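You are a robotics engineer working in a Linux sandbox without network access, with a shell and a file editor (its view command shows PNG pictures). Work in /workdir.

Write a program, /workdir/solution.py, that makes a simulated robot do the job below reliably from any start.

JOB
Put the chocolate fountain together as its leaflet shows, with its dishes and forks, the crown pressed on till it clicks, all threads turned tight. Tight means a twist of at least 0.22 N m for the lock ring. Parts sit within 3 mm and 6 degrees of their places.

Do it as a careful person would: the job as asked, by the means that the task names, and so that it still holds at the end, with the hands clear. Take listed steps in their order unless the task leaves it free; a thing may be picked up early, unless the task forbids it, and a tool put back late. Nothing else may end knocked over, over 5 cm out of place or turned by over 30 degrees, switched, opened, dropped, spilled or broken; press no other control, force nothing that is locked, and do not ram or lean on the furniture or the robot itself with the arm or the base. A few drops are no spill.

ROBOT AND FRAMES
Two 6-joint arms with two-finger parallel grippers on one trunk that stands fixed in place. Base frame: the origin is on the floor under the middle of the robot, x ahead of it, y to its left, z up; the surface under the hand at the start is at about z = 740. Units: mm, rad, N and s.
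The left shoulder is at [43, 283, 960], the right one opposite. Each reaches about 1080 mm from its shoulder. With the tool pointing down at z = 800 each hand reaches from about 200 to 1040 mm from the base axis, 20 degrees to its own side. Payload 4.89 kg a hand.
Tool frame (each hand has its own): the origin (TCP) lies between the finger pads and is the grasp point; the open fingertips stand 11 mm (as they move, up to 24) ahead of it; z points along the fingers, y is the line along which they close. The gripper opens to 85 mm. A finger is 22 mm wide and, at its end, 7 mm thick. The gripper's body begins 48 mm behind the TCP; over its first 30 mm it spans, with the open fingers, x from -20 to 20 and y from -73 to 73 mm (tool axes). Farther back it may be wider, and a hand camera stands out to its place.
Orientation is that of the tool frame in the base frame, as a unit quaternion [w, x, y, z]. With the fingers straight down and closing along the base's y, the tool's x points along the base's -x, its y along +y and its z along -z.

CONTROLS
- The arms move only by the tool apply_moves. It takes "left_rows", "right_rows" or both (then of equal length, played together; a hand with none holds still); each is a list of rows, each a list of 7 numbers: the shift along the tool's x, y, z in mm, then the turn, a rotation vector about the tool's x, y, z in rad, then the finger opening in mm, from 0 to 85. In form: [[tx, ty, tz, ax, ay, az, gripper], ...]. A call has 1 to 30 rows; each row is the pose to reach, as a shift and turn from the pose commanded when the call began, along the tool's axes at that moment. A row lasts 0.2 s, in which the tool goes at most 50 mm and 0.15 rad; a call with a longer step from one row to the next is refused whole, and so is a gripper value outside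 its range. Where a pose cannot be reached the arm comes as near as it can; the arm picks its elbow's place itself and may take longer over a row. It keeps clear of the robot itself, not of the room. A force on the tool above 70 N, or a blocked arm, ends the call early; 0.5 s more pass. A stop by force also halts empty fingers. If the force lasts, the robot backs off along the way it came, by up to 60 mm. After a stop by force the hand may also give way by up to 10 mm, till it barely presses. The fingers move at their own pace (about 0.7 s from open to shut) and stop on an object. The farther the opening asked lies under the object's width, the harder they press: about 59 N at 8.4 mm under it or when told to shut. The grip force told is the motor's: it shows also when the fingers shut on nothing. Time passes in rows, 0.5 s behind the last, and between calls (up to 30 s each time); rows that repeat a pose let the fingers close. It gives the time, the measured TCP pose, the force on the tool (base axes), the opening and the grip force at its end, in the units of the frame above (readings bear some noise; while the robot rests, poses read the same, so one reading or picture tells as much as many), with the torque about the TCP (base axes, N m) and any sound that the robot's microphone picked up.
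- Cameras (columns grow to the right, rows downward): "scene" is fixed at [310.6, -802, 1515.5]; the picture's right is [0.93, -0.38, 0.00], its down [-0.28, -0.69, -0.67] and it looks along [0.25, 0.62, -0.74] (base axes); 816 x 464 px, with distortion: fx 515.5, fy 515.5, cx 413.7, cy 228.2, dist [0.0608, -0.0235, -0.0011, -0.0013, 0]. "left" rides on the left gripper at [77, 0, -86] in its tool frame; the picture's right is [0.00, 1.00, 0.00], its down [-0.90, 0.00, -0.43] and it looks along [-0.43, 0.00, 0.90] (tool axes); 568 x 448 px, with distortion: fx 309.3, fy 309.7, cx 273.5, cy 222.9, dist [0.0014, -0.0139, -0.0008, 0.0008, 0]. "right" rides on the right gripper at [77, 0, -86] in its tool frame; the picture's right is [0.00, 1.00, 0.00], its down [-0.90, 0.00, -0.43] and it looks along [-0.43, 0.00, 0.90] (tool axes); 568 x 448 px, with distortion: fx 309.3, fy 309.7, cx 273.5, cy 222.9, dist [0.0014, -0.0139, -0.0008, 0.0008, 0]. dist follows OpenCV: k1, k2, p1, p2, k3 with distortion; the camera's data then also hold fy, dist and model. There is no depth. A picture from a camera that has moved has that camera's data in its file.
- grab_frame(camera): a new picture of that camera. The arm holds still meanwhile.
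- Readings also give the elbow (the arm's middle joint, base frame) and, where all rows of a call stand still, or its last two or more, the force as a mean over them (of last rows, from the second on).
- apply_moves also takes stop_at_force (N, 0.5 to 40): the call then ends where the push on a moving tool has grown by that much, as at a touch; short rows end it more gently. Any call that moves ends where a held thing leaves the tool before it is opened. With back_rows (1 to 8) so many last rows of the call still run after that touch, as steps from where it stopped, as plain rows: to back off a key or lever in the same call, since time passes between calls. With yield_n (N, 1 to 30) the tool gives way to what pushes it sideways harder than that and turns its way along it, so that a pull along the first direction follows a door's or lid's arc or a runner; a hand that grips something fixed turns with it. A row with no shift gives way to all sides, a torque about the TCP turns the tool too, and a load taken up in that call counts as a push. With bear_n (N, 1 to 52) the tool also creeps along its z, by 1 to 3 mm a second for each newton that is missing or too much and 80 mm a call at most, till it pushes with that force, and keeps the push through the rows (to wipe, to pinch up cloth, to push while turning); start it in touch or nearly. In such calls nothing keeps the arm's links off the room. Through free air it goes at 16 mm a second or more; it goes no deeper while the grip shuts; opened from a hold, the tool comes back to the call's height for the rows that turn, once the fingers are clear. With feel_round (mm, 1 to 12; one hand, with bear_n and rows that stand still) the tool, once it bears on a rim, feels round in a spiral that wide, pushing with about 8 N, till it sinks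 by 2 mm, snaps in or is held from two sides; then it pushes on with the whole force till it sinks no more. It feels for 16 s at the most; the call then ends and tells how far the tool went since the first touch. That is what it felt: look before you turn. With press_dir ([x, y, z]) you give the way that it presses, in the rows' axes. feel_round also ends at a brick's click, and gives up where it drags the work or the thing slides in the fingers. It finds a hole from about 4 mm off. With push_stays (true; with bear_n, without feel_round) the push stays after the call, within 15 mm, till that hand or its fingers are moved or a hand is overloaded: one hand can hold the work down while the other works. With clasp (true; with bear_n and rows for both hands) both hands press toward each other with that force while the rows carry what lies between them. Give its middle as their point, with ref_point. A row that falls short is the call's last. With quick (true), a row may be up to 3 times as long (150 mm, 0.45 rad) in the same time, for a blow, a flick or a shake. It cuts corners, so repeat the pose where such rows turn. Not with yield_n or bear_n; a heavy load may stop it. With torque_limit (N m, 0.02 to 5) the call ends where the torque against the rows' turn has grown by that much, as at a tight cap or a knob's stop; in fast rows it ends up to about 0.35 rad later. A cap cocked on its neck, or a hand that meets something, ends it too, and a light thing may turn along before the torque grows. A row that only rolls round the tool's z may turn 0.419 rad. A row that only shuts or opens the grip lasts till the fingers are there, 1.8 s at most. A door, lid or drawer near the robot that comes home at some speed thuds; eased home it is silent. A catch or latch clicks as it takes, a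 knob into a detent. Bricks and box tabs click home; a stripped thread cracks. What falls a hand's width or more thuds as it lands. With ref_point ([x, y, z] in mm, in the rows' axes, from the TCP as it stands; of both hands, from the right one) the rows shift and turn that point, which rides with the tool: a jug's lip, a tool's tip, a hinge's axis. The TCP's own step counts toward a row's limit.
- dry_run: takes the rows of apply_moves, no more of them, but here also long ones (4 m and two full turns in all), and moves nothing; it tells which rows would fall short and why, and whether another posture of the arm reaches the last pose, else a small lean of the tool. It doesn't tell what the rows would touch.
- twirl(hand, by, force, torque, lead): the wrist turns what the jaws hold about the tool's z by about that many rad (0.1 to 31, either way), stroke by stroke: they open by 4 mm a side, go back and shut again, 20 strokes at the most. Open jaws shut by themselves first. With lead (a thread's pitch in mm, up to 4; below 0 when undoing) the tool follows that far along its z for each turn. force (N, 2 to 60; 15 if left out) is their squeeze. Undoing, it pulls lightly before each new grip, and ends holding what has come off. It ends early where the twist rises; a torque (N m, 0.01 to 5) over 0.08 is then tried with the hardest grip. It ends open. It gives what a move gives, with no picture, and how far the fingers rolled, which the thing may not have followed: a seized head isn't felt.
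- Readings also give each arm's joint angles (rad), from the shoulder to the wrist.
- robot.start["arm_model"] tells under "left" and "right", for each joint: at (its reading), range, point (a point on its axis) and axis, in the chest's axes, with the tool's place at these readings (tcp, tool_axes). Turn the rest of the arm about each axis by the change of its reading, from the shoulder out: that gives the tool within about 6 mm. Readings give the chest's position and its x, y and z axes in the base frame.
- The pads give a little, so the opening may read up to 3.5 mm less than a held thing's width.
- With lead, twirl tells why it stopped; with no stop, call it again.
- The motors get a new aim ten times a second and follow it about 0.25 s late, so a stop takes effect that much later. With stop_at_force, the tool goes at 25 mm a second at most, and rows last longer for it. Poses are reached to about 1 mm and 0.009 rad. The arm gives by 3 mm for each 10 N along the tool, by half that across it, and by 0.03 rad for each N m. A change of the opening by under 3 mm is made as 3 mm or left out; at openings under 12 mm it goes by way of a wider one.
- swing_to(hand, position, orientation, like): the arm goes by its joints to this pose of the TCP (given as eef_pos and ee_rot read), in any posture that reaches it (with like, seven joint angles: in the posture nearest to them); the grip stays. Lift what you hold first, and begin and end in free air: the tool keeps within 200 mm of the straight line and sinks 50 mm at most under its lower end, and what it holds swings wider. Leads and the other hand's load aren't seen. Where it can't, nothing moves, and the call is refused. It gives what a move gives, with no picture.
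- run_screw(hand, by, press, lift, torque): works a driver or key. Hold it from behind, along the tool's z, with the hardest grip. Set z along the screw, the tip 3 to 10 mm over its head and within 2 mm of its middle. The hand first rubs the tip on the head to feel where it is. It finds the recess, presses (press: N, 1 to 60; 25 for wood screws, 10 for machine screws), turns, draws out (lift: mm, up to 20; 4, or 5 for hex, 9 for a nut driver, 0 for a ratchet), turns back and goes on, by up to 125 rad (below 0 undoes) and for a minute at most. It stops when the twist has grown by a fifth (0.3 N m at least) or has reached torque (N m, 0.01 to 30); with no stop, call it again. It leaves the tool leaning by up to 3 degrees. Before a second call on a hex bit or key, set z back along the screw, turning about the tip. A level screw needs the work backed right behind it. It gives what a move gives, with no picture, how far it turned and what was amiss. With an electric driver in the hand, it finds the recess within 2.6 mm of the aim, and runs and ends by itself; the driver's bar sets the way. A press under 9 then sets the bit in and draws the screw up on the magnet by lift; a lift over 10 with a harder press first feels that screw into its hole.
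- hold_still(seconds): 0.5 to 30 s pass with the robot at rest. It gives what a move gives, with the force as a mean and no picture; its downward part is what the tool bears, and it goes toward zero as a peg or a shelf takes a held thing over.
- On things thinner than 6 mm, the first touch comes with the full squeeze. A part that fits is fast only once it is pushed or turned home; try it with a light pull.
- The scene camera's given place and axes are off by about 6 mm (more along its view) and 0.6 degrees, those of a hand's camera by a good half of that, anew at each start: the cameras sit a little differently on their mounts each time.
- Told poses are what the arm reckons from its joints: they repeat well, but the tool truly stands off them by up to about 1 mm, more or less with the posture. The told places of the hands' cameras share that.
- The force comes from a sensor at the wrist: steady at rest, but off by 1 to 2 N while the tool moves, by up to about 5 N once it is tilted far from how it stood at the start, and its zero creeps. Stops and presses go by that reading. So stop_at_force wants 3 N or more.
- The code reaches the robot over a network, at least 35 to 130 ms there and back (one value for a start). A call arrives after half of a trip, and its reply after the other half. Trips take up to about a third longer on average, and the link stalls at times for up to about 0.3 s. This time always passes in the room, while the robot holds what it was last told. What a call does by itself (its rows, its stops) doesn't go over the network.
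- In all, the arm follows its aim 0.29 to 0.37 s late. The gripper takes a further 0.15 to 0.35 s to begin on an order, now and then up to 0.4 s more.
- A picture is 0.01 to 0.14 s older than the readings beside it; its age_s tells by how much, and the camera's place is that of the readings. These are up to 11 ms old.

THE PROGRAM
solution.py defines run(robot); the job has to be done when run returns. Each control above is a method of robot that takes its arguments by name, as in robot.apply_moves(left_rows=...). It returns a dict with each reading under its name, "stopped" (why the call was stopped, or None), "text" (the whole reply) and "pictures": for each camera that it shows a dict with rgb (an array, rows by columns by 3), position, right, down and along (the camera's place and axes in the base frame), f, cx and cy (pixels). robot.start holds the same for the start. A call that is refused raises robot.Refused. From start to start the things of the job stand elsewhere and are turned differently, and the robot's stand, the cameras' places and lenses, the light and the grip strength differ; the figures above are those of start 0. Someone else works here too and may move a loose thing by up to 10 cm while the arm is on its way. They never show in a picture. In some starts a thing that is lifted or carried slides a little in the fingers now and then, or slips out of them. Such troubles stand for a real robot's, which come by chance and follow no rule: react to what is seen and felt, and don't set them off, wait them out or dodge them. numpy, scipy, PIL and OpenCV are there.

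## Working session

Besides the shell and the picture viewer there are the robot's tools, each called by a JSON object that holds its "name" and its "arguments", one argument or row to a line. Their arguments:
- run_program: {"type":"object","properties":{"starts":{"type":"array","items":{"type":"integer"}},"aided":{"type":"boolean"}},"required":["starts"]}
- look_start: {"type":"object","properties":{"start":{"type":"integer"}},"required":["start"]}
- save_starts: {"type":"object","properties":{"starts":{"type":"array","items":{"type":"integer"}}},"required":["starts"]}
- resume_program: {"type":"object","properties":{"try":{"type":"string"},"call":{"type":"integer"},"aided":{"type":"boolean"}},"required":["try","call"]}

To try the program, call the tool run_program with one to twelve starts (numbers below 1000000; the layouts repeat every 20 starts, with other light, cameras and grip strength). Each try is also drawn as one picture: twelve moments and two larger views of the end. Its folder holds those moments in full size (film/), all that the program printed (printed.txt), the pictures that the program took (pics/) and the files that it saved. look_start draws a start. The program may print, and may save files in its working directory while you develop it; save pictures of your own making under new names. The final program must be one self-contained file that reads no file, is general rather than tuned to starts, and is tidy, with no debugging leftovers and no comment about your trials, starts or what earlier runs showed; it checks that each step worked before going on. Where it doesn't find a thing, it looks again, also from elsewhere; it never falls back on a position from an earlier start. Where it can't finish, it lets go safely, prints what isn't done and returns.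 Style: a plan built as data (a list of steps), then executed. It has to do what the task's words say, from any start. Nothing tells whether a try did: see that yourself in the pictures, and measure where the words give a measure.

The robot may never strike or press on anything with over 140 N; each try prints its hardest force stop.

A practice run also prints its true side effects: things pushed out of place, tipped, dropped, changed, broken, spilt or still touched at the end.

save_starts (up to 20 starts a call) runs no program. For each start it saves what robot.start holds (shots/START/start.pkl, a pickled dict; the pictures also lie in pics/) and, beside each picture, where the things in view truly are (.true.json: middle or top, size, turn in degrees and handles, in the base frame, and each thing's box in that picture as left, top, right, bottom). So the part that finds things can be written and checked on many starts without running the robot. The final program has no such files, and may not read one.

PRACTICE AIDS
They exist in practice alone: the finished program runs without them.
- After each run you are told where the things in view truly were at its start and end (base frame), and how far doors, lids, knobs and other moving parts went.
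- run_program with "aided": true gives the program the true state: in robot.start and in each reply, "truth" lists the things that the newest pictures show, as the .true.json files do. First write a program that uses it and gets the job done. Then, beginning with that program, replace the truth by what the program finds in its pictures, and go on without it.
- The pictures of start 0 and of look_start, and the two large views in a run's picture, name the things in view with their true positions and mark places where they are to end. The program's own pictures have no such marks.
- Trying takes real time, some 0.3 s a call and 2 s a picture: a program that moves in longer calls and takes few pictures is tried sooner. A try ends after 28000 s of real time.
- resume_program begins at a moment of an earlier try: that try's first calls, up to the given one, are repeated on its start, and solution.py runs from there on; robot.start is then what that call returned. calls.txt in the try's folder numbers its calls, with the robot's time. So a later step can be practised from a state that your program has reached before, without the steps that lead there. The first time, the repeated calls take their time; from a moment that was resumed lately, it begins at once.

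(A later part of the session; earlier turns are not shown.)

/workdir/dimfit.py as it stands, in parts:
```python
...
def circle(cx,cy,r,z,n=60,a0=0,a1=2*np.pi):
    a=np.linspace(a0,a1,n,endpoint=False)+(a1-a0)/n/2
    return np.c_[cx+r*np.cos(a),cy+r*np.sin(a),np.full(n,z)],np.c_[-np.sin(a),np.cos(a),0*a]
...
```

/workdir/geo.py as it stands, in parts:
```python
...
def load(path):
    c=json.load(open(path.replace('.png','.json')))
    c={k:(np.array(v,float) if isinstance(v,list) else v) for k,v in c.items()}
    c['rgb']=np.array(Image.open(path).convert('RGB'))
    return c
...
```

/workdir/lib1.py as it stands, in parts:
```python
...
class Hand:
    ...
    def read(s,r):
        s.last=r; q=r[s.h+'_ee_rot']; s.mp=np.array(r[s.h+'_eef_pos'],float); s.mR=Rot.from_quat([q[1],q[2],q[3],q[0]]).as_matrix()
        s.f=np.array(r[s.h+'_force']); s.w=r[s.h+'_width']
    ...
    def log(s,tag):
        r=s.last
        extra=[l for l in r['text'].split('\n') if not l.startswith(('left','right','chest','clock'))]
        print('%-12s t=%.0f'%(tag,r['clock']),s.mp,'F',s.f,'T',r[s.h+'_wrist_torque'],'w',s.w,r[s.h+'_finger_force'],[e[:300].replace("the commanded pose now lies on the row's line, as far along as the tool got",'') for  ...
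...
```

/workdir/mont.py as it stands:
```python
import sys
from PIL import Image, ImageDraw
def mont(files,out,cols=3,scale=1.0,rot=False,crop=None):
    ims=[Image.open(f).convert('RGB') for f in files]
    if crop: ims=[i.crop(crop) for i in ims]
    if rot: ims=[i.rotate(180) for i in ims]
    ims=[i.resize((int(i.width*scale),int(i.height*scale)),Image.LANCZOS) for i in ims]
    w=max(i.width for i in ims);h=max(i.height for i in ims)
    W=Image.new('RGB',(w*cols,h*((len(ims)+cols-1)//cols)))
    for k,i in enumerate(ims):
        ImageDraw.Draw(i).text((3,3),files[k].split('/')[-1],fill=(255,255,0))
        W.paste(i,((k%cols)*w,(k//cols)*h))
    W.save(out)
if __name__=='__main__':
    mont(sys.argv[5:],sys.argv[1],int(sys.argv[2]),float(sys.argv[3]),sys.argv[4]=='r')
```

View /workdir/tmp/m.png

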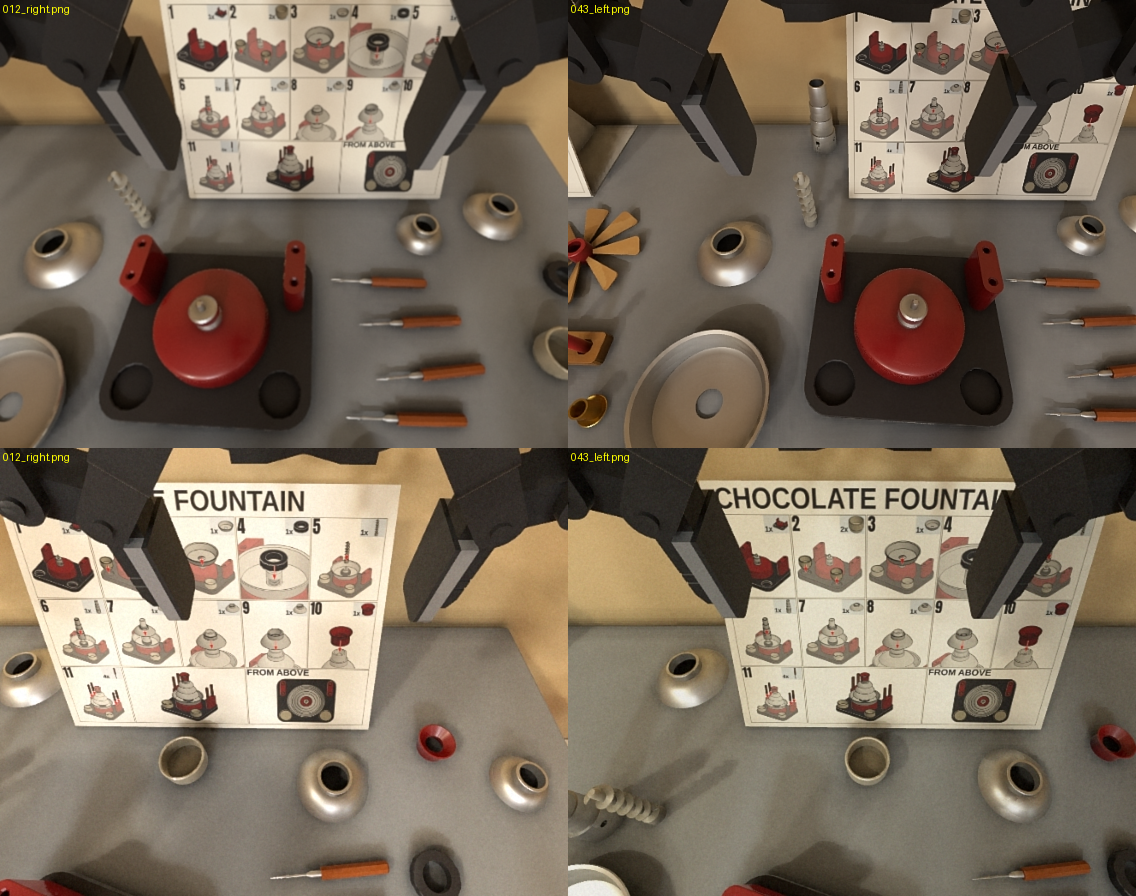

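```bash
cd /workdir; python3 - <<'E'
import pickle,numpy as np
for s in (0,5,11):
    st=pickle.load(open(f'shots/{s}/start.pkl','rb')); print(st['chest position'],st['chest axes'])
for h in ('right','left'):
    m=st['arm_model'][h]
    for k,v in m.items():
        if isinstance(v,list) and isinstance(v[0],dict):
            for j in v: print(j)
        else: print(k,v)
    print(st[h+'_eef_pos'],st[h+'_joint angles'],st[h+'_elbow'])
E
grep -i -A1 "twirl" runs/00[56]_start0/printed.txt | cut -c1-900; grep -i -B2 -A3 "snap" runs/00[67]_start0/printed.txt | cut -c1-400; python3 -c "
import json; d=json.load(open('/workdir/tmp/idx8.json')); print({k:len(v) if isinstance(v,list) else v for k,v in d.items()})"
```

```text
[0.1, -0.2, 959.9] [[1.0, 0.0, 0.0], [0.0, 1.0, 0.0], [0.0, 0.0, 1.0]]
[-0.0, -0.1, 960.0] [[1.0, 0.0, 0.0], [0.0, 1.0, 0.0], [0.0, 0.0, 1.0]]
[-0.0, -0.1, 959.9] [[1.0, 0.0, 0.0], [0.0, 1.0, 0.0], [0.0, 0.0, 1.0]]
at [-0.28309, 0.0075, 0.0, 1.85127, 1.85912, 1.57097, -0.28257]
range [[-2.96706, 2.96706], [-1.65806, 1.95477], [0.0, 0.0], [0.03491, 2.86234], [-1.15192, 4.76475], [-2.96706, 2.96706], [-3.05433, 3.05433]]
point [[60.0, -420.0, 0.0], [98.6, -287.5, 0.0], [98.6, -287.5, 0.0], [65.1, -414.2, 425.0], [425.9, -519.2, 313.6], [461.4, -397.2, 313.6], [557.5, -425.2, 213.6]]
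axis [[0.0, 0.0, 1.0], [0.2794, 0.9602, 0.0], [0.0, 0.0, 0.0], [0.2794, 0.9602, 0.0], [-0.2794, -0.9602, 0.0], [-0.9602, 0.2794, -0.0003], [0.0002, -0.0002, -1.0]]
slides [False, False, False, False, False, False, False]
tcp [557.5, -425.2, 71.6]
tool_axes [[-1.0, 0.0006, -0.0002], [0.0006, 1.0, -0.0002], [0.0002, -0.0002, -1.0]]
[557.7, -425.2, 1031.5] [-0.283, 0.007, 0.0, 1.852, 1.859, 1.571, -0.283] [64.8, -414.0, 1385.1]
at [0.29112, 0.1323, 0.0, 1.55858, 1.69105, 1.5708, 0.29077]
range [[-2.96706, 2.96706], [-1.65806, 1.95477], [0.0, 0.0], [0.03491, 2.86234], [-1.15192, 4.76475], [-2.96706, 2.96706], [-3.05433, 3.05433]]
point [[60.0, 420.0, 0.0], [20.4, 287.8, 0.0], [20.4, 287.8, 0.0], [111.7, 397.2, 421.3], [484.5, 285.5, 374.3], [448.1, 163.8, 374.3], [543.9, 135.1, 274.3]]
axis [[0.0, 0.0, -1.0], [0.287, 0.9579, 0.0], [0.0, 0.0, 0.0], [0.287, 0.9579, 0.0], [-0.287, -0.9579, 0.0], [0.9579, -0.287, 0.0002], [-0.0002, 0.0001, 1.0]]
slides [False, False, False, False, False, False, False]
tcp [543.9, 135.1, 132.3]
tool_axes [[-1.0, 0.0003, -0.0002], [0.0003, 1.0, -0.0001], [0.0002, -0.0001, -1.0]]
[543.8, 134.9, 1092.3] [0.291, 0.133, 0.0, 1.559, 1.691, 1.571, 0.291] [111.9, 397.0, 1380.8]
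runs/005_start0/printed.txt:twirl        t=183 [691.7 -38.  832.8] F [-0.2 -0.2  0.1] T [0.05, -0.03, 0.01] w 64.4 0.0 ['fingers rolled: 17.977', 'strokes: 7']
runs/005_start0/printed.txt-   truth lock ring [692.0, -38.0, 813.0] -75.0 0 [806.0, 820.0]
--
runs/005_start0/printed.txt:twirl        t=217 [691.4 -38.  832.5] F [-0.4  0.5  0.1] T [-0.06, -0.07, 0.03] w 64.8 0.0 ['fingers rolled: 3.159', 'strokes: 4', 'stopped: the twist at the wrist rose to the torque asked for']
runs/005_start0/printed.txt-   truth lock ring [692.0, -38.0, 812.0] 87.0 0 [805.0, 819.0]
runs/006_start0/printed.txt-press 25     t=440 [693.8 -37.2 969.9] F [-3.2 -0.8 24.4] T [-0.19, 0.08, 0.04] w 47.6 56.8 
runs/006_start0/printed.txt-   truth fountain crown [692.0, -37.0, 954.0] 30.0 0 [942.0, 967.0]
runs/006_start0/printed.txt:press 35     t=441 [693.4 -36.9 967. ] F [-2.  -1.3 29.8] T [0.11, -0.03, 0.04] w 47.6 57.1 ['heard: snap']
runs/006_start0/printed.txt-   truth fountain crown [692.0, -37.0, 953.0] 29.0 1 [940.0, 966.0]
runs/006_start0/printed.txt-press 45     t=443 [694.  -37.4 951.5] F [-1.  -0.3 28.1] T [-0.21, 0.01, 0.03] w 50.0 54.4 
runs/006_start0/printed.txt-   truth fountain crown [692.0, -37.0, 953.0] 29.0 0 [941.0, 966.0]
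{'right cal': 8, 'left cal': 8, 'truth': 8, 'right dip dish table': 3, 'right dip dish held': 1, 'right dip dish up': 1, 'dup': 8, 'left dip dish side': 1, 'right lock ring table': 3, 'right lock ring held': 1, 'right lock ring up': 1, 'left lock ring side': 1, 'right fountain crown table': 3, 'right fountain crown held': 1, 'right fountain crown up': 1, 'left fountain crown side': 1, 'right medium tier table': 3, 'right medium tier held': 1, 'right medium tier up': 1, 'left medium tier side': 1, 'right small tier table': 3, 'right small tier held': 1, 'right small tier up': 1, 'left small tier side': 1, 'left large tier table': 3, 'left large tier held': 1, 'left large tier up': 1, 'right large tier side': 1, 'left plastic auger table': 1, 'left plastic auger held': 1, 'left plastic auger up': 1, 'right plastic auger side': 1, 'left steel tower table': 1, 'left steel tower held': 1, 'left steel tower up': 1, 'right steel tower side': 1}
```

```bash
cd /workdir; python3 - <<'E'
import json
from mont import mont
d=json.load(open('tmp/idx8.json')); print(d['left plastic auger table'])
f=[d[k][0] for k in ['left plastic auger table','left plastic auger held','right plastic auger side','left steel tower table','left steel tower held','right steel tower side']]
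mont(f,'tmp/m.png',3,1.0,True)
E
```

```text
['runs/008_start0/pics/400_left.png']
```

View /workdir/tmp/m.png

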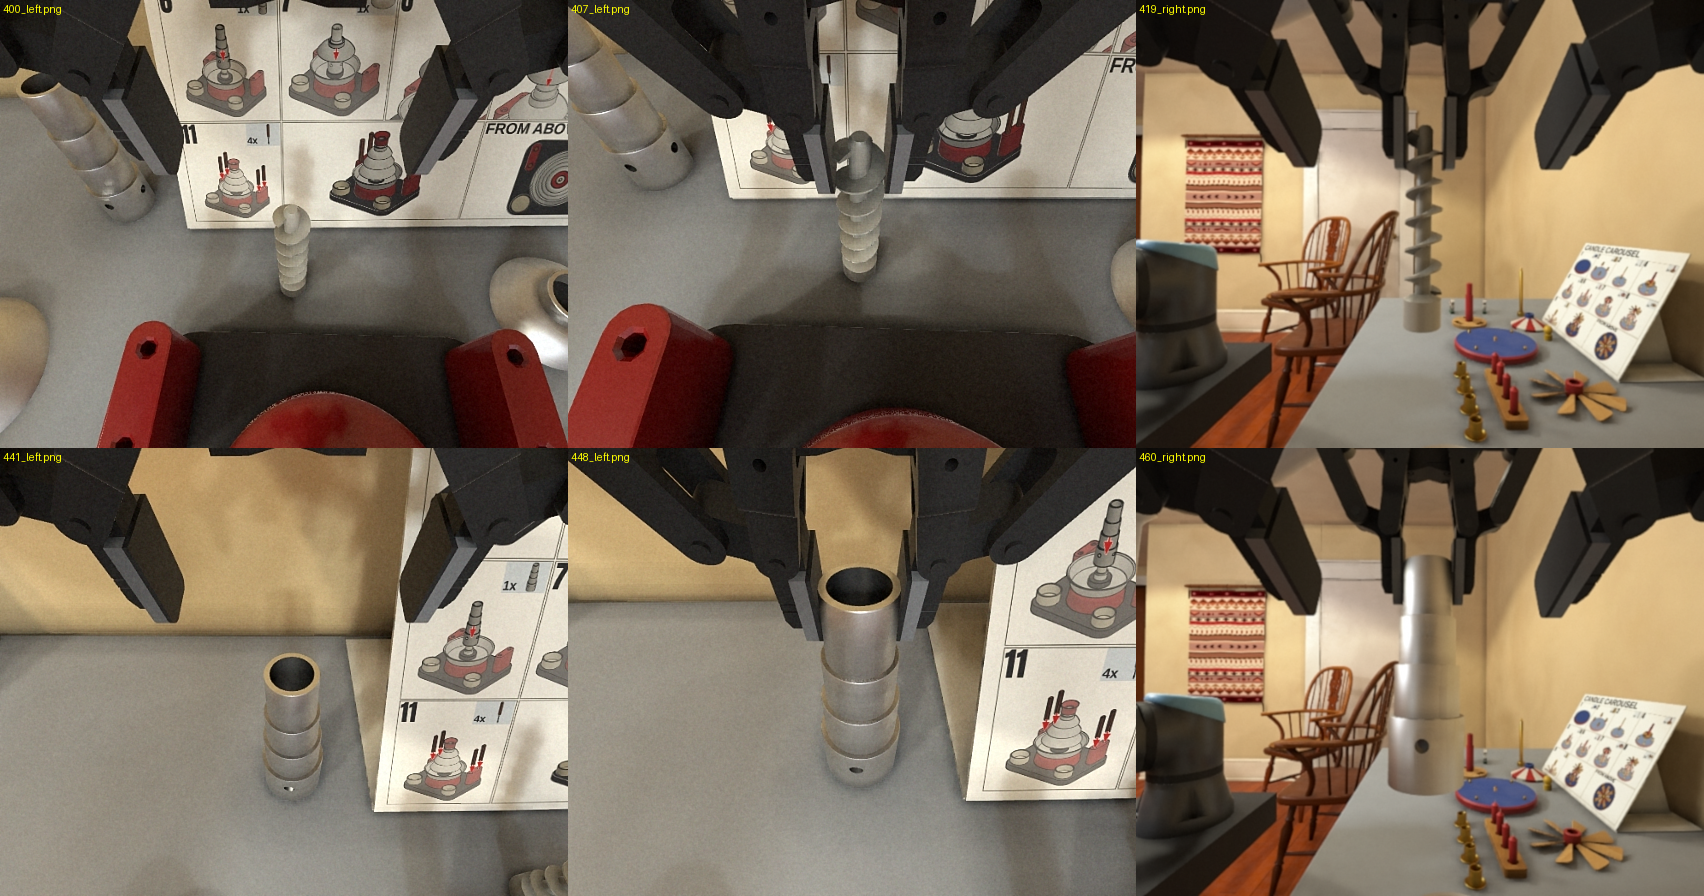

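```bash
mkdir -p /workdir/src; cd /workdir; cat > src/a_geometry.py <<'E'
"""Puts the chocolate fountain together as its leaflet shows.

The parts are found by matching models of their edges to the pictures of the hand cameras, which
are first calibrated on the fountain's base. Grasps and paths are chosen by reach and clearance.
The job itself is the list PLAN at the end of the file. Units: mm, rad, N.
"""
import itertools
from dataclasses import dataclass, field

import cv2
import numpy as np
from scipy.spatial import cKDTree
from scipy.spatial.transform import Rotation

TABLE = 740.0
UP = np.array([0.0, 0.0, 1.0])
FAR = 40.0  # distances are only told apart up to this


# ---------------------------------------------------------------- geometry

def turn(vector):
    return Rotation.from_rotvec(vector).as_matrix()


def turn_vector(matrix):
    return Rotation.from_matrix(matrix).as_rotvec()


def length(vectors):
    return np.linalg.norm(vectors, axis=-1)


def unit(vectors):
    return vectors / (length(vectors)[..., None] + 1e-12)


def wrap(angle):
    return (angle + np.pi) % (2 * np.pi) - np.pi


def attitude(yaw, pitch=0.0, roll=0.0):
    """Tool axes with the fingers down, then leant toward the heading yaw by pitch."""
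    return turn(UP * yaw) @ turn([roll, -pitch, 0]) @ np.diag([-1.0, 1.0, -1.0])


class Pose:
    """A frame: its origin p and its axes as the columns of R."""

    def __init__(self, p=(0, 0, 0), R=None):
        self.p = np.array(p, float)
        self.R = np.eye(3) if R is None else R

    def __matmul__(self, other):
        return Pose(self.outer(other.p), self.R @ other.R)

    def __add__(self, shift):
        return Pose(self.p + shift, self.R)

    @property
    def axis(self):
        return self.R[:, 2]

    @property
    def lean(self):
        return np.arccos(np.clip(self.R[2, 2], -1, 1))

    def inverse(self):
        return Pose(-self.R.T @ self.p, self.R.T)

    def outer(self, points):
        return np.asarray(points) @ self.R.T + self.p

    def inner(self, points):
        return (np.asarray(points) - self.p) @ self.R


def outline(radius, core=(0, 0), spacing=3.0):
    """Points round a rounded rectangle (a circle if core is nil), with their outward normals."""
    count = int(np.ceil(max(radius, 5) * np.pi / 2 / spacing))
    angles = (np.arange(4 * count) + 0.5) * np.pi / 2 / count
    normals = [np.c_[np.cos(angles), np.sin(angles)]]
    centres = [np.sign(normals[0]) * core]
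    for across, side in itertools.product((0, 1), (-1, 1)):
        count = int(2 * core[1 - across] / spacing)
        normal, along = np.eye(2)[across] * side, np.eye(2)[1 - across]
        steps = ((np.arange(count) + 0.5) * 2 / max(count, 1) - 1)[:, None]
        normals.append(np.tile(normal, (count, 1)))
        centres.append((normal + along * steps) * core)
    return np.vstack(centres) + radius * np.vstack(normals), np.vstack(normals)


def rim(radius, z, at=(0, 0), core=(0, 0)):
    """A level edge, as rows of point and tangent."""
    points, normals = outline(radius, core)
    ones = np.ones(len(points))
    return np.c_[points + at, z * ones, -normals[:, 1], normals[:, 0], 0 * ones]


def line(start, end, spacing=3.0):
    """A straight edge, as rows of point and tangent."""
    start, span = np.array(start, float), np.subtract(end, start, dtype=float)
    count = int(np.ceil(length(span) / spacing))
    points = start + span * (np.arange(count)[:, None] + 0.5) / count
    return np.c_[points, np.tile(unit(span), (count, 1))]


class Solid:
    """An anticlockwise profile [(r, z), ...] swept round the z axis or round a rectangle."""

    CELL = 0.25

    def __init__(self, profile, at=(0, 0), core=(0, 0)):
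        self.at, self.core = np.array(at, float), np.array(core, float)
        self.starts = np.array(profile, float)
        self.spans = np.roll(self.starts, -1, 0) - self.starts
        self.normals = unit(self.spans[:, ::-1] * [1, -1])
        self.low = self.starts[:, 1].min() - FAR
        self.table = self._distance_table()
        self.edges, self.faces = self._mesh()

    def _surface(self):
        """Indices of the profile's sides, less the one that lies on the axis."""
        return np.flatnonzero((self.starts[:, 0] > 0) | (self.spans[:, 0] != 0))

    def _distance_table(self):
        r_end, z_end = self.starts.max(0) + FAR
        grid = np.stack(np.meshgrid(np.arange(0, r_end, self.CELL),
                                    np.arange(self.low, z_end, self.CELL), indexing='ij'), -1)
        distance, inside = np.full(grid.shape[:2], FAR), np.zeros(grid.shape[:2], bool)
        for i in self._surface():
            offset, span = grid - self.starts[i], self.spans[i]
            share = np.clip(offset @ span / (span @ span), 0, 1)
            distance = np.minimum(distance, length(offset - share[..., None] * span))
            if span[1]:
                level = (offset[..., 1] + 1e-6) / span[1]
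                inside ^= (level >= 0) & (level < 1) & (offset[..., 0] < level * span[0])
        return np.where(inside, -distance, distance).astype(np.float32)

    def _mesh(self):
        """Edges that may form the silhouette, and the normals of the faces on their two sides."""
        def raised(directions, normal):
            return np.c_[directions * normal[0], np.full(len(directions), normal[1])]

        angles = (np.arange(64) + 0.5) * np.pi / 32
        before, here, after = (np.c_[np.cos(angles + a), np.sin(angles + a)]
                               for a in (-np.pi / 64, 0, np.pi / 64))
        edges, faces = [], []
        for i in self._surface():
            (r, z), normal = self.starts[i], self.normals[i]
            if r > 0:
                outward = outline(r, self.core)[1]
                edges.append(rim(r, z, self.at, self.core))
                faces.append(np.c_[raised(outward, self.normals[i - 1]), raised(outward, normal)])
            if normal[0]:
                for r, z, dr, dz in line(self.starts[i], self.starts[i] + self.spans[i]):
                    xy = self.at + np.sign(here) * self.core + r * here
                    edges.append(np.c_[xy, np.full(64, z), raised(here, (dr, dz))])
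                    faces.append(np.c_[raised(before, normal), raised(after, normal)])
        return np.vstack(edges), np.vstack(faces)

    def silhouette(self, eye):
        sight = eye - self.edges[:, :3]
        first = np.einsum('ij,ij->i', self.faces[:, :3], sight)
        second = np.einsum('ij,ij->i', self.faces[:, 3:], sight)
        return self.edges[first * second < 0]

    def distance(self, points):
        xy = np.maximum(np.abs(points[..., :2] - self.at) - self.core, 0)
        rows = np.hypot(xy[..., 0], xy[..., 1]) / self.CELL + 0.5
        columns = (points[..., 2] - self.low) / self.CELL + 0.5
        return self.table[np.minimum(rows, len(self.table) - 1).astype(int),
                          np.clip(columns, 0, self.table.shape[1] - 1).astype(int)]


class Flight:
    """The auger's right-handed screw blade."""

    def __init__(self, radius, lead, low, high, thickness):
        self.radius, self.lead, self.low, self.high = radius, lead, low, high
        self.thickness = thickness
        angles = np.arange(0, (high - low) / lead * 2 * np.pi, 0.27)
        rise = lead / (2 * np.pi)
        points = np.c_[radius * np.cos(angles), radius * np.sin(angles), low + rise * angles]
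        self.edges = np.c_[points, unit(np.gradient(points, axis=0))]

    def silhouette(self, eye):
        return self.edges

    def distance(self, points):
        x, y, z = np.moveaxis(points, -1, 0)
        phase = wrap((z - self.low) / self.lead * 2 * np.pi - np.arctan2(y, x))
        return np.max([np.abs(phase) * self.lead / (2 * np.pi) - self.thickness / 2,
                       np.hypot(x, y) - self.radius, self.low - z, z - self.high], 0)


class Wedge:
    """The leaflet, leaning back along x from its foot, with the room that its stand takes."""

    def __init__(self, width, height, slope, depth):
        self.width, self.depth = width, depth
        self.rise = np.array([np.cos(slope), 0, np.sin(slope)])
        self.top = height * self.rise
        side = np.array([0, width / 2, 0])
        corners = [-side, side, side + self.top, self.top - side]
        self.edges = np.vstack([line(corners[i - 1], corners[i], 10) for i in range(4)])

    def silhouette(self, eye):
        return self.edges

    def distance(self, points):
        x, y, z = np.moveaxis(points, -1, 0)
        return np.max([z * self.rise[0] - x * self.rise[2], np.abs(y) - self.width / 2,
                       z - self.top[2], x - self.depth], 0)


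class Shape:
    """What a thing looks like: solids, further edges on them, and spots of a telling tint."""

    def __init__(self, solids, edges=(), spots=()):
        self.solids, self.spots = solids, spots
        self.edges = np.vstack([np.zeros((0, 6)), *edges])
        self.hull = np.vstack([solid.edges[:, :3] for solid in solids])
        self.radius = length(self.hull[:, :2]).max()
        self.height = self.hull[:, 2].max()
        self.middle = UP * self.height / 2
        self._sketches = {}

    def distance(self, points):
        return np.min([solid.distance(points) for solid in self.solids], 0)

    def edges_from(self, eye):
        """The edges that an eye at this place sees, in the shape's own frame."""
        edges = np.vstack([self.edges] + [solid.silhouette(eye) for solid in self.solids])
        edges = edges[length(np.cross(edges[:, 3:], unit(eye - edges[:, :3]))) > 0.3]
        return edges[unhidden(edges[:, :3], eye, self.distance)]

    def sketch_from(self, eye):
        """A few of those edges, remembered for each rough direction of view."""
        key = tuple(np.round(unit(eye - self.middle) * 7).astype(int))
        if key not in self._sketches:
            edges = self.edges_from(self.middle + unit(np.array(key, float)) * max(400, 4 * self.radius))
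            self._sketches[key] = edges[np.linspace(0, len(edges) - 1, 90).astype(int)] \
                if len(edges) > 90 else edges
        return self._sketches[key]


def unhidden(points, eye, distance):
    """Which points have a free line of sight to the eye."""
    rays, ends = unit(eye - points), np.minimum(length(eye - points), 300)
    travelled, free = np.ones(len(points)), np.ones(len(points), bool)
    active = np.arange(len(points))
    for _ in range(40):
        if not len(active):
            break
        gap = distance(points[active] + rays[active] * travelled[active, None])
        free[active[gap < -0.4]] = False
        travelled[active] += np.maximum(gap, 1.0)
        active = active[(gap >= -0.4) & (travelled[active] < ends[active])]
    return free


@dataclass(eq=False)
class Thing:
    """A shape at a pose."""
    shape: Shape
    pose: Pose

    @property
    def middle(self):
        return self.pose.outer(self.shape.middle)

    def distance(self, points):
        local = self.pose.inner(points)
        result = np.full(local.shape[:-1], FAR)
        near = (np.abs(local - self.shape.middle)
                < np.array([self.shape.radius, self.shape.radius, self.shape.middle[2]]) + FAR).all(-1)
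        result[near] = self.shape.distance(local[near])
        return result


def distance_to(things, points):
    return np.min([np.full(points.shape[:-1], FAR)] + [thing.distance(points) for thing in things], 0)


E
cat > src/b_shapes.py <<'E'
# ---------------------------------------------------------------- the things of the job

def post(radius, low, high):
    return [(0, low), (radius, low), (radius, high), (0, high)]


def tier(dome, outer, inner, height):
    """A dome, given from its edge inward, with a collar on top."""
    under = [(r - 2.5, max(z - 2.5, 0)) for r, z in reversed(dome[:-2])]
    profile = dome + [(outer, height), (inner, height), (inner, dome[-1][1] - 2)] + under
    return Shape([Solid(profile)], [rim(*dome[0]), rim(outer, height), rim(inner, height)],
                 [('busy', (0, 0, height))])


WELLS = [(-83, -68), (83, -68)]
HOLES = [(-94, 80), (94, 80), (-94, 38), (94, 38)]
HOLDERS = [(-93.7, 59), (93.7, 59)]

BASE = Shape(
    [Solid(post(32, 2, 24), core=(86, 70)),
     Solid([(0, 24), (66, 24), (63, 59.5), (60, 62), (0, 62)]),
     Solid([(0, 62), (15, 62), (15, 92.6), (13.6, 94), (0, 94)]),
     Solid(post(3.5, 94, 108)),
     *(Solid(post(11.5, 24, 84), at, (0, 23.1)) for at in HOLDERS)],
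    [*(rim(22.7, 24, at) for at in WELLS), *(rim(3.5, 82, at) for at in ()),
     *(rim(11.5, z, at, (0, 23.1)) for at in HOLDERS for z in (24, 84))],
    [('red', (0, 0, 50)), ('red', (45, 0, 62)), ('red', (-45, 0, 62)), ('red', (0, 45, 62)),
     ('red', (0, -45, 62)), *(('red', (*at, 84)) for at in HOLDERS), *(('dark', (*at, 24)) for at in WELLS)])
DISH = Shape(
    [Solid([(0, 0), (22, 0), (22, 8), (28, 12), (28, 35), (25, 35), (25, 14), (19, 10), (0, 10)])],
    [rim(28, 35), rim(25, 35)], [('busy', (0, 0, 35))])
BASIN = Shape(
    [Solid([(15.7, 0), (63, 0), (76.5, 31.5), (73, 31.5), (60, 3), (15.7, 3)])],
    [rim(76.5, 31.5), rim(73, 31.5), rim(60, 3), rim(15.7, 3)], [('busy', (0, 0, 3))])
RING = Shape(
    [Solid([(15, 0), (25.5, 0), (25.5, 14), (15, 14)])], [rim(15, 14)],
    [('dark', (x, y, 14)) for x, y in ((20, 0), (-20, 0), (0, 20), (0, -20))])
AUGER = Shape(
    [Solid([(0, 0), (10.5, 0), (10.5, 16), (4.5, 16), (4.5, 114), (0, 114)]), Flight(11, 16, 19, 111, 2)],
    [rim(10.5, 16)], [('busy', (0, 0, 60))])
TOWER = Shape(
    [Solid([(19, 0), (23, 0), (23, 40), (20, 40), (20, 71), (17, 71), (17, 101), (14.8, 101),
            (14.8, 132), (11.5, 132), (11.5, 30)])],
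    [rim(23, 40), rim(20, 71), rim(17, 101), rim(14.8, 132), rim(11.5, 132)], [('busy', (0, 0, 125))])
LARGE_TIER = tier([(57, 0), (50, 8.5), (40, 17), (30, 21.5), (23.7, 22)], 23.7, 20, 34)
MEDIUM_TIER = tier([(47, 0), (41, 7.5), (33, 15), (25, 19.5), (21, 20)], 21, 17.3, 32)
SMALL_TIER = tier([(37, 0), (33, 6.5), (27, 13.5), (21.5, 17.5), (18.6, 18)], 18.6, 14.8, 30)
CROWN = Shape(
    [Solid([(15, 0), (19.5, 0), (19.5, 17), (24, 25), (21, 25), (11.2, 15), (11.2, 11), (15, 11)])],
    [rim(24, 25), rim(11.2, 15)],
    [('red', (x, y, 21)) for x, y in ((18, 0), (-18, 0), (0, 18), (0, -18))])
FORK = Shape(
    [Solid([(0, 0), (1.5, 0), (1.5, 44), (3, 44), (3, 56), (6.4, 56), (6.4, 132), (0, 132)])], [],
    [('orange', (0, 0, z)) for z in (94, 62, 78, 110, 126)] + [('plain', (0, 0, z)) for z in (15, 35)])
LEAFLET = Shape(
    [Wedge(420, 297, np.radians(60), 240)], [],
    [('white', (t / 2, y, t * 0.866)) for t in (4, 100, 200, 290) for y in (0, -205, 205)])


E
cat > src/c_vision.py <<'E'
# ---------------------------------------------------------------- the gripper

def fingertip(opening):
    """How far the fingertips stand ahead of the TCP."""
    return np.interp(opening, [0, 13, 30, 45, 56, 70, 85], [24, 24.3, 23.7, 21.6, 19.8, 16.4, 11])


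def finger_boxes(opening):
    """The fingers and the palm as boxes (low corner, high corner) in the tool frame."""
    y, z = opening / 2, fingertip(opening)
    wide = np.interp(opening, [0, 85], [63, 73])
    one_side = [((-11, y, z - 38), (11, y + 7.5, z)),
                ((-11, y + 7, z - 38), (11, y + 14, z - 16)),
                ((-14, y + 3, z - 54), (14, y + 30, z - 35)),
                ((-20, y * 0.6, -80), (20, (y + 30 + wide) / 2, z - 50))]
    mirrored = [((a[0], -b[1], a[2]), (b[0], -a[1], b[2])) for a, b in one_side]
    return np.array(one_side + mirrored + [((-20, -wide, -100), (20, wide, -62)),
                                           ((-20, -35, -64), (20, 35, -48))], float)


# ---------------------------------------------------------------- seeing

def ramp(values, low, high):
    return np.clip((values - low) / (high - low), 0, 1)


def blur(image, sigma):
    return cv2.GaussianBlur(image, (0, 0), sigma)


class Mount:
    """How a camera truly sits, in the frame that the robot tells for it."""

    def __init__(self):
        self.pose = Pose()


class View:
    """One picture of a hand camera, made ready for matching."""

    def __init__(self, picture, tool, opening, mount):
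        axes = np.array([picture['right'], picture['down'], picture['along']], float).T
        self.told, self.tool, self.mount = Pose(picture['position'], turn(turn_vector(axes))), tool, mount
        self.focus = np.array([picture['f'], picture.get('fy', picture['f'])], float)
        self.centre = np.array([picture['cx'], picture['cy']], float)
        self.size = np.array(picture['rgb'].shape[1::-1])
        matrix = np.r_[np.c_[np.diag(self.focus), self.centre], [UP]]
        maps = cv2.initUndistortRectifyMap(matrix, np.array(picture.get('dist', [0.0] * 5), float), None,
                                           matrix, tuple(map(int, self.size)), cv2.CV_32FC1)
        self.rgb = cv2.remap(np.asarray(picture['rgb'], np.float32), *maps, cv2.INTER_CUBIC,
                             borderMode=cv2.BORDER_REPLICATE).clip(0, 255)
        self.image = blur(np.log(self.rgb + 25) * 60, 0.7)
        self.free_depth = self._hand_depth(opening)
        self._edge_fields()
        self._tints()

    @property
    def camera(self):
        return self.told @ self.mount.pose

    def _hand_depth(self, opening):
        """For each pixel, how far the camera sees before its own hand is in the way."""
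        u, v = np.meshgrid(np.arange(1.5, self.size[0], 4), np.arange(1.5, self.size[1], 4))
        camera = self.tool.inverse() @ self.camera
        rays = np.dstack([(np.dstack([u, v]) - self.centre) / self.focus, np.ones_like(u)]) @ camera.R.T
        depth = np.full(u.shape, np.inf)
        for low, high in finger_boxes(opening):
            ends = np.sort([(corner - camera.p) / (rays + 1e-9) for corner in (low - 1.5, high + 1.5)], 0)
            enter, leave = ends[0].max(-1), ends[1].min(-1)
            depth = np.where((enter < leave) & (enter > 0), np.minimum(depth, enter), depth)
        depth = cv2.erode(np.minimum(depth, 1e4).astype(np.float32), np.ones((3, 3)))
        depth = cv2.resize(depth, tuple(map(int, self.size)), interpolation=cv2.INTER_NEAREST)
        depth[:3] = depth[-3:] = depth[:, :3] = depth[:, -3:] = 0
        return depth

    def _edge_fields(self):
        """Edge strength (0 to 1) with twice the edge normal's angle, as complex numbers."""
        dx, dy = (cv2.Sobel(self.image, cv2.CV_32F, *order, scale=1 / 8) for order in ((1, 0), (0, 1)))
        energy = (dx * dx + dy * dy).mean(2)
        self.noise = max(np.sqrt(np.percentile(energy[self.free_depth > 500], 30)), 0.25)
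        doubled = np.dstack([(dx * dx - dy * dy).mean(2), 2 * (dx * dy).mean(2)])
        doubled *= ((self.free_depth > 0) / (energy + (2.5 * self.noise + 0.6) ** 2))[..., None]
        self.fields = [blur(doubled, sigma).view(np.complex64)[..., 0] for sigma in (0.6, 1.3, 3.0)]

    def _tints(self):
        red, green, blue = np.moveaxis(np.log(blur(self.rgb, 0.8) + 8), -1, 0)
        grey = (np.abs(red - green) < 0.2) & (np.abs(green - blue) < 0.25) & (self.free_depth > 500)
        grey &= green > np.percentile(green, 20)
        warm, yellow, light = (a - (np.median(a[grey]) if grey.any() else 0)
                               for a in (red - green, green - blue, green))
        orange = ramp(warm, 0.25, 0.45) * ramp(yellow, 0.15, 0.3)
        strong = np.abs(self.fields[1]) > 0.4
        self.tints = {name: (tint * 255).astype(np.uint8) for name, tint in {
            'red': ramp(warm, 0.4, 0.7) * ramp(yellow - 0.45 * warm, 0.05, -0.1),
            'orange': orange,
            'plain': 1 - orange,
            'dark': ramp(light, -0.35, -0.65) * ramp(warm, 0.45, 0.25),
            'white': ramp(cv2.dilate(light, np.ones((5, 5))), 0.0, 0.25) * ramp(np.hypot(warm, yellow), 0.3, 0.2),
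            'colour': ramp(np.hypot(warm, yellow), 0.25, 0.4),
            'busy': cv2.dilate(strong.astype(np.uint8), np.ones((31, 31))),
        }.items()}

    def project(self, points):
        """Pixels and depths of points of the base frame."""
        local = self.camera.inner(points)
        depth = np.maximum(local[..., 2], 1.0)
        return local[..., :2] / depth[..., None] * self.focus + self.centre, depth

    def locate(self, points):
        """Flat pixel indices of points, and which of them the camera can see."""
        pixels, depth = self.project(points)
        pixels = np.clip(pixels + 0.5, 0, self.size - 1).astype(np.int32)
        index = pixels[..., 1] * self.size[0] + pixels[..., 0]
        return index, (depth > 20) & (depth < self.free_depth.ravel()[index])

    def tangents(self, points, directions):
        return unit(self.project(points + directions * 0.1)[0] - self.project(points)[0])

    def agreement(self, points, tangents, level):
        """How well the picture shows an edge along each tangent (-1 to 1), and where it can tell."""
        index, seen = self.locate(points)
        phase = (tangents[..., 1] + 1j * tangents[..., 0]) ** 2
        return (self.fields[level].ravel()[index] * phase).real * seen, seen

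    def edges_of(self, thing, covers=()):
        """Points and directions of a thing's edges that are in sight, and their share of all."""
        eye = self.camera.p
        edges = thing.shape.edges_from(thing.pose.inner(eye))
        points, directions = thing.pose.outer(edges[:, :3]), edges[:, 3:] @ thing.pose.R.T
        seen = self.locate(points)[1]
        if covers:
            seen[seen] = unhidden(points[seen], eye, lambda p: distance_to(covers, p))
        return points[seen], directions[seen], seen.mean()

    def nearest_edges(self, pixels, tangents, reach):
        """Offsets across each tangent to the likeliest edge within reach, and whether there is one."""
        normals = tangents[:, ::-1] * [-1, 1]
        steps = np.arange(-reach - 1, reach + 1.01, 0.25)
        across = pixels[:, None] + normals[:, None] * steps[:, None]
        profile = np.mean([cv2.remap(self.image, (across + tangents[:, None] * side).astype(np.float32), None,
                                     cv2.INTER_LINEAR, borderMode=cv2.BORDER_REPLICATE)
                           for side in (-1.5, 0, 1.5)], 0)
        slope, steps = length(profile[:, 4:] - profile[:, :-4]) / np.sqrt(3), steps[2:-2]
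        inner, enough = slope[:, 1:-1], 1.5 * self.noise + 0.6
        merit = np.minimum(inner, 5 * enough) * (inner >= slope[:, 2:]) * (inner >= slope[:, :-2])
        best = (merit * np.exp(-0.5 * (steps[1:-1] / reach) ** 2)).argmax(1) + 1
        peak = slope[np.arange(len(best)), best]
        weights = np.maximum(slope - 0.6 * peak[:, None], 0) * (np.abs(steps - steps[best, None]) < 1.3)
        return normals, weights @ steps / (weights.sum(1) + 1e-9), merit.max(1) > enough


def match(thing, views, covers=()):
    """How well the pictures show the thing (about 0.5 and more if they do), and how much of it."""
    total = coverage = 0.0
    for view in views:
        points, directions, share = view.edges_of(thing, covers)
        if len(points):
            total += share * view.agreement(points, view.tangents(points, directions), 0)[0].mean()
            coverage += share
    return total / max(coverage, 1e-6), coverage


def fit(thing, views, spread, axes=np.eye(3), covers=(), reaches=(4, 3, 2, 1.5, 1.5), calibrate=False):
    """Moves a thing till its edges lie on those in the pictures.

    spread tells how far it may be off: three shifts along the given axes and three turns about
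    them. With calibrate, the cameras' mounts are fitted too.
    """
    mounts = list({id(view.mount): view.mount for view in views}.values()) if calibrate else []
    spread = np.r_[spread, np.tile([4, 4, 4, 0.01, 0.01, 0.01], len(mounts))] + 1e-6
    moved = np.zeros(len(spread))
    for reach in reaches:
        rows, offsets = [np.zeros((0, len(spread)))], [np.zeros(0)]
        for view in views:
            points, directions, _ = view.edges_of(thing, covers)
            if len(points) < 5:
                continue
            camera, pixels = view.camera, view.project(points)[0]
            normals, offset, found = view.nearest_edges(pixels, view.tangents(points, directions), reach)
            local, scaled = camera.inner(points), normals * view.focus
            slopes = np.c_[scaled, -(scaled * local[:, :2]).sum(1) / local[:, 2]] / local[:, 2:]
            world, row = slopes @ camera.R.T, np.zeros((len(points), len(spread)))
            row[:, :6] = np.c_[world @ axes, np.cross(points - thing.middle, world) @ axes]
            if calibrate:
                first = 6 + 6 * mounts.index(view.mount)
                row[:, first:first + 6] = -np.c_[slopes, np.cross(local, slopes)]
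            rows.append(row[found])
            offsets.append(offset[found])
        rows, offsets, step = np.vstack(rows), np.concatenate(offsets), np.zeros(len(spread))
        for _ in range(4):
            weights = 0.5 / (1 + ((offsets - rows @ step) / (reach / 3)) ** 2)
            step = np.linalg.solve(rows.T @ (rows * weights[:, None]) + np.diag(spread ** -2),
                                   rows.T @ (offsets * weights) - moved / spread ** 2)
        moved += step
        R = turn(axes @ step[3:6]) @ thing.pose.R
        thing.pose = Pose(thing.middle + axes @ step[:3] - R @ thing.shape.middle, R)
        for mount, change in zip(mounts, step[6:].reshape(-1, 6)):
            mount.pose = mount.pose @ Pose(change[:3], turn(change[3:]))
    return match(thing, views, covers)


def tint_share(shape, rest, places, views, spots):
    """For each place, how far the pictures show the tints that the shape would have there."""
    total, count = np.zeros(len(places)), np.zeros(len(places))
    for view, (name, spot) in itertools.product(views, spots):
        index, seen = view.locate(places + rest.outer(spot))
        total += view.tints[name].ravel()[index] / 255 * seen
        count += seen
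    return total / np.maximum(count, 1)


def scan(shape, rests, views, low, high, step=4.0, level=1):
    """Tries a shape in its resting poses all over a patch of the table; gives the best things."""
    x, y = np.meshgrid(np.arange(low[0], high[0], step), np.arange(low[1], high[1], step))
    grid = np.c_[x.ravel(), y.ravel(), np.full(x.size, TABLE)]
    trials = []
    for rest in rests:
        places = grid[tint_share(shape, rest, grid, views, shape.spots[:1]) > 0.4]
        tinted = tint_share(shape, rest, places, views, shape.spots)
        places, tinted = places[tinted > 0.55], tinted[tinted > 0.55]
        cells = np.floor(places[:, :2] / 60) @ [1000, 1]
        for cell in np.unique(cells):
            here = places[cells == cell]
            pose = rest + here.mean(0)
            total, coverage = np.zeros(len(here)), np.full(len(here), 0.4)
            for view in views:
                edges = shape.sketch_from(pose.inner(view.camera.p))
                points = pose.outer(edges[:, :3])
                if view.locate(points)[1].mean() < 0.1:
                    continue
                tangents = view.tangents(points, edges[:, 3:] @ pose.R.T)
                values, seen = view.agreement(points + (here - here.mean(0))[:, None], tangents, level)
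                total += values.mean(1)
                coverage += seen.mean(1)
            merit = total / coverage * tinted[cells == cell]
            trials += [(merit[i], rest + here[i]) for i in np.argsort(-merit)[:3]]
    things = []
    for _, pose in sorted(trials, key=lambda trial: -trial[0]):
        thing = Thing(shape, pose)
        if all(length(thing.middle - other.middle) > 15 for other in things):
            things.append(thing)
            if len(things) == 12:
                break
    return things


E
cat > dev.py <<'E'
# offline helpers
import json,glob,sys,time,os
import numpy as np, cv2
from PIL import Image
np.set_printoptions(precision=2,suppress=True,linewidth=200)
exec(''.join(open(f).read() for f in sorted(glob.glob('/workdir/src/*.py'))))
_c,_s=np.cos(0.444),np.sin(0.444)
NOM=Pose([76.8,0,-85.5],np.array([[0,1,0],[-_c,0,-_s],[-_s,0,_c]]).T)
def picture(path):
    c=json.load(open(path.replace('.png','.json'))); c['rgb']=np.array(Image.open(path).convert('RGB')); return c
def view(path,mount,opening=85):
    c=picture(path); cam=Pose(c['position'],turn(turn_vector(np.array([c['right'],c['down'],c['along']]).T)))
    v=View(c,cam@NOM.inverse(),opening,mount); v.path=path; return v
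def survey(s):
    d=glob.glob('/workdir/runs/0[01][09]_start%d'%(100+s))[0]
    F=[f for f in sorted(glob.glob(d+'/pics/*.png')) if '000_' not in f]
    M={'left':Mount(),'right':Mount()}
    V=[view(f,M['left' if 'left' in f else 'right']) for f in F]
    T={}
    for tag,w,tr in json.load(open(d+'/seen.json')):
        for t in tr or []: T[(t['name'],tuple(t['centre']))]=t
    return V,list(T.values()),M
def overlay(v,things,sc=1.0,covers=(),mask=False,crop=None):
    im=v.rgb.astype(np.uint8).copy()
    if mask: im[v.free_depth<500]=im[v.free_depth<500]//2+np.array([0,0,70],np.uint8)
    im=cv2.resize(im,None,fx=sc,fy=sc,interpolation=cv2.INTER_CUBIC); c=None
    for t in things:
        P,_,_=v.edges_of(t,[x for x in covers if x is not t])
        for p in v.project(P)[0]: cv2.circle(im,tuple(np.round(((p+.5)*sc-.5)*4).astype(int)),2,(0,255,0),-1,cv2.LINE_AA,2)
    if crop:
        m=(v.project(things[0].middle)[0]+.5)*sc; im=cv2.getRectSubPix(im,(crop,crop),(float(m[0]),float(m[1])))
    return im[::-1,::-1]
def sheet(ims,cols,out='/workdir/tmp/m.png'):
    ims=[np.dstack([i]*3) if i.ndim==2 else i for i in ims]
    while len(ims)%cols: ims.append(ims[0]*0)
    Image.fromarray(np.vstack([np.hstack(ims[i:i+cols]) for i in range(0,len(ims),cols)]).astype(np.uint8)).save(out)
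E
cat > tmp/t1.py <<'E'
import time; t0=time.time()
from dev import *
print('import',time.time()-t0); t0=time.time()
V,T,M=survey(7); print('views',time.time()-t0,[round(float(v.noise),2) for v in V])
ims=[]
for v in (V[2],V[8]):
    ims+=[overlay(v,[],mask=True),(abs(v.fields[1])*255)[::-1,::-1]]+[np.dstack([v.tints[k] for k in ks])[::-1,::-1] for ks in (('red','orange','dark'),('colour','white','busy'))]
sheet([cv2.resize(np.ascontiguousarray(i),None,fx=.75,fy=.75) for i in ims],4)
E
PYTHONPATH=. python3 tmp/t1.py
```

```text
Traceback (most recent call last):
  File "/workdir/tmp/t1.py", line 2, in <module>
    from dev import *
  File "/workdir/dev.py", line 3, in <module>
    import numpy as np, cv2
ModuleNotFoundError: No module named 'cv2'
```

View /workdir/tmp/m.png

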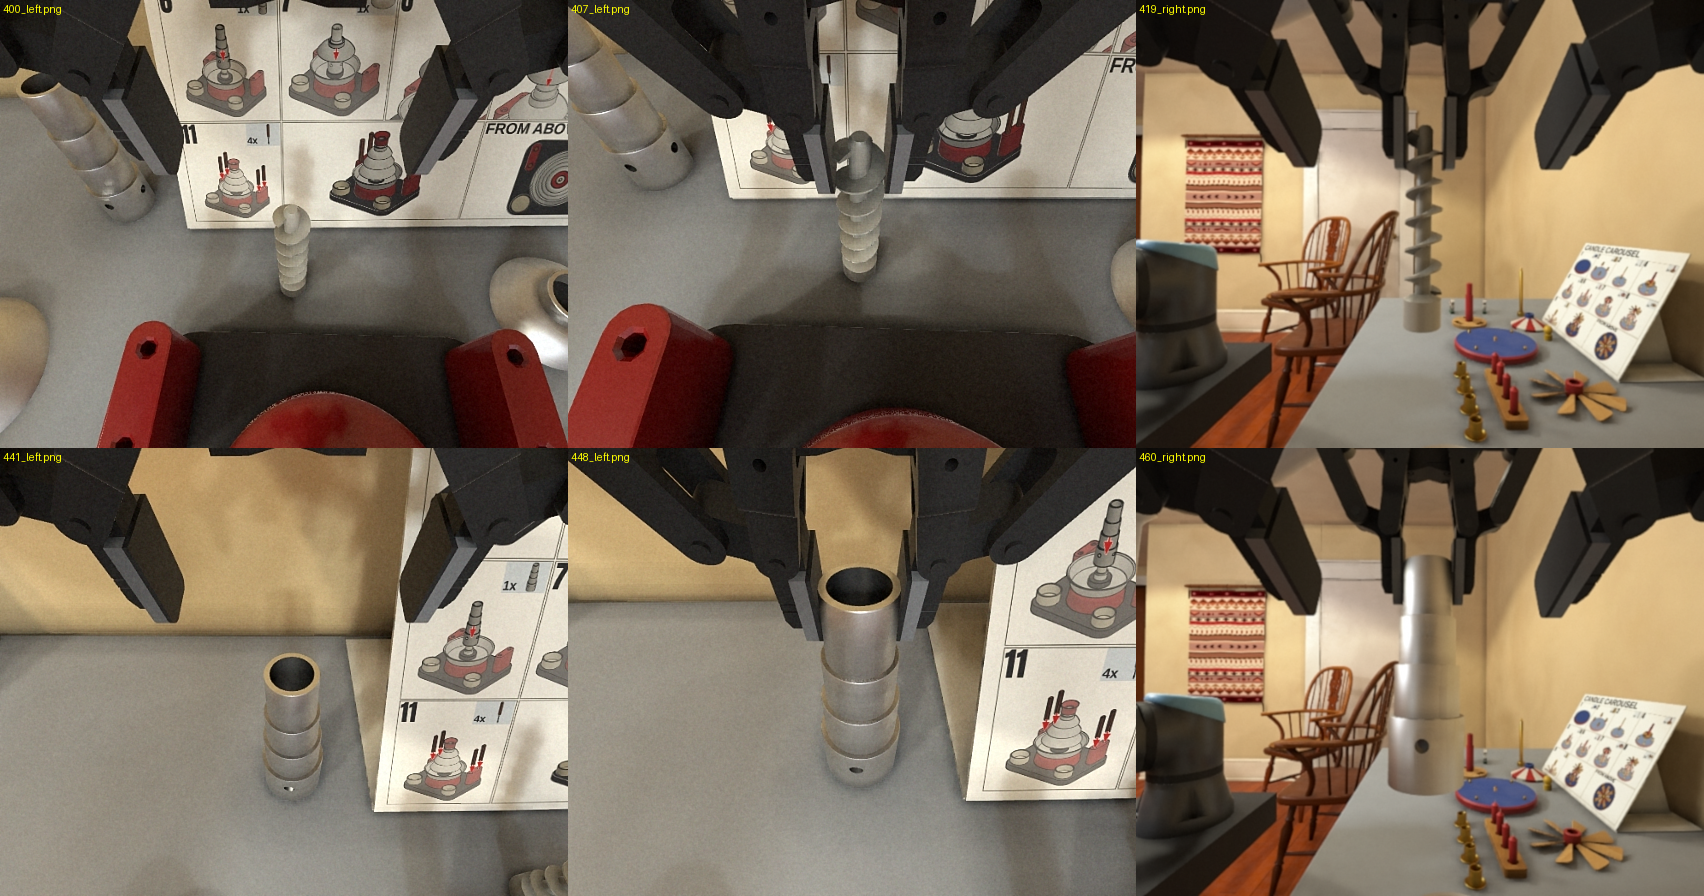

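```bash
cd /workdir; echo $PYTHONPATH; cat > py <<'E'
#!/bin/bash
PYTHONPATH=/workdir:$PYTHONPATH exec python3 "$@"
E
chmod +x py; ./py tmp/t1.py
```

```text
import 0.9489810466766357
views 1.2789103984832764 [0.27, 0.28, 0.35, 0.25, 0.32, 0.33, 0.32, 0.28, 0.25, 0.33, 0.37, 0.25, 0.31, 0.34, 0.33, 0.28]
```

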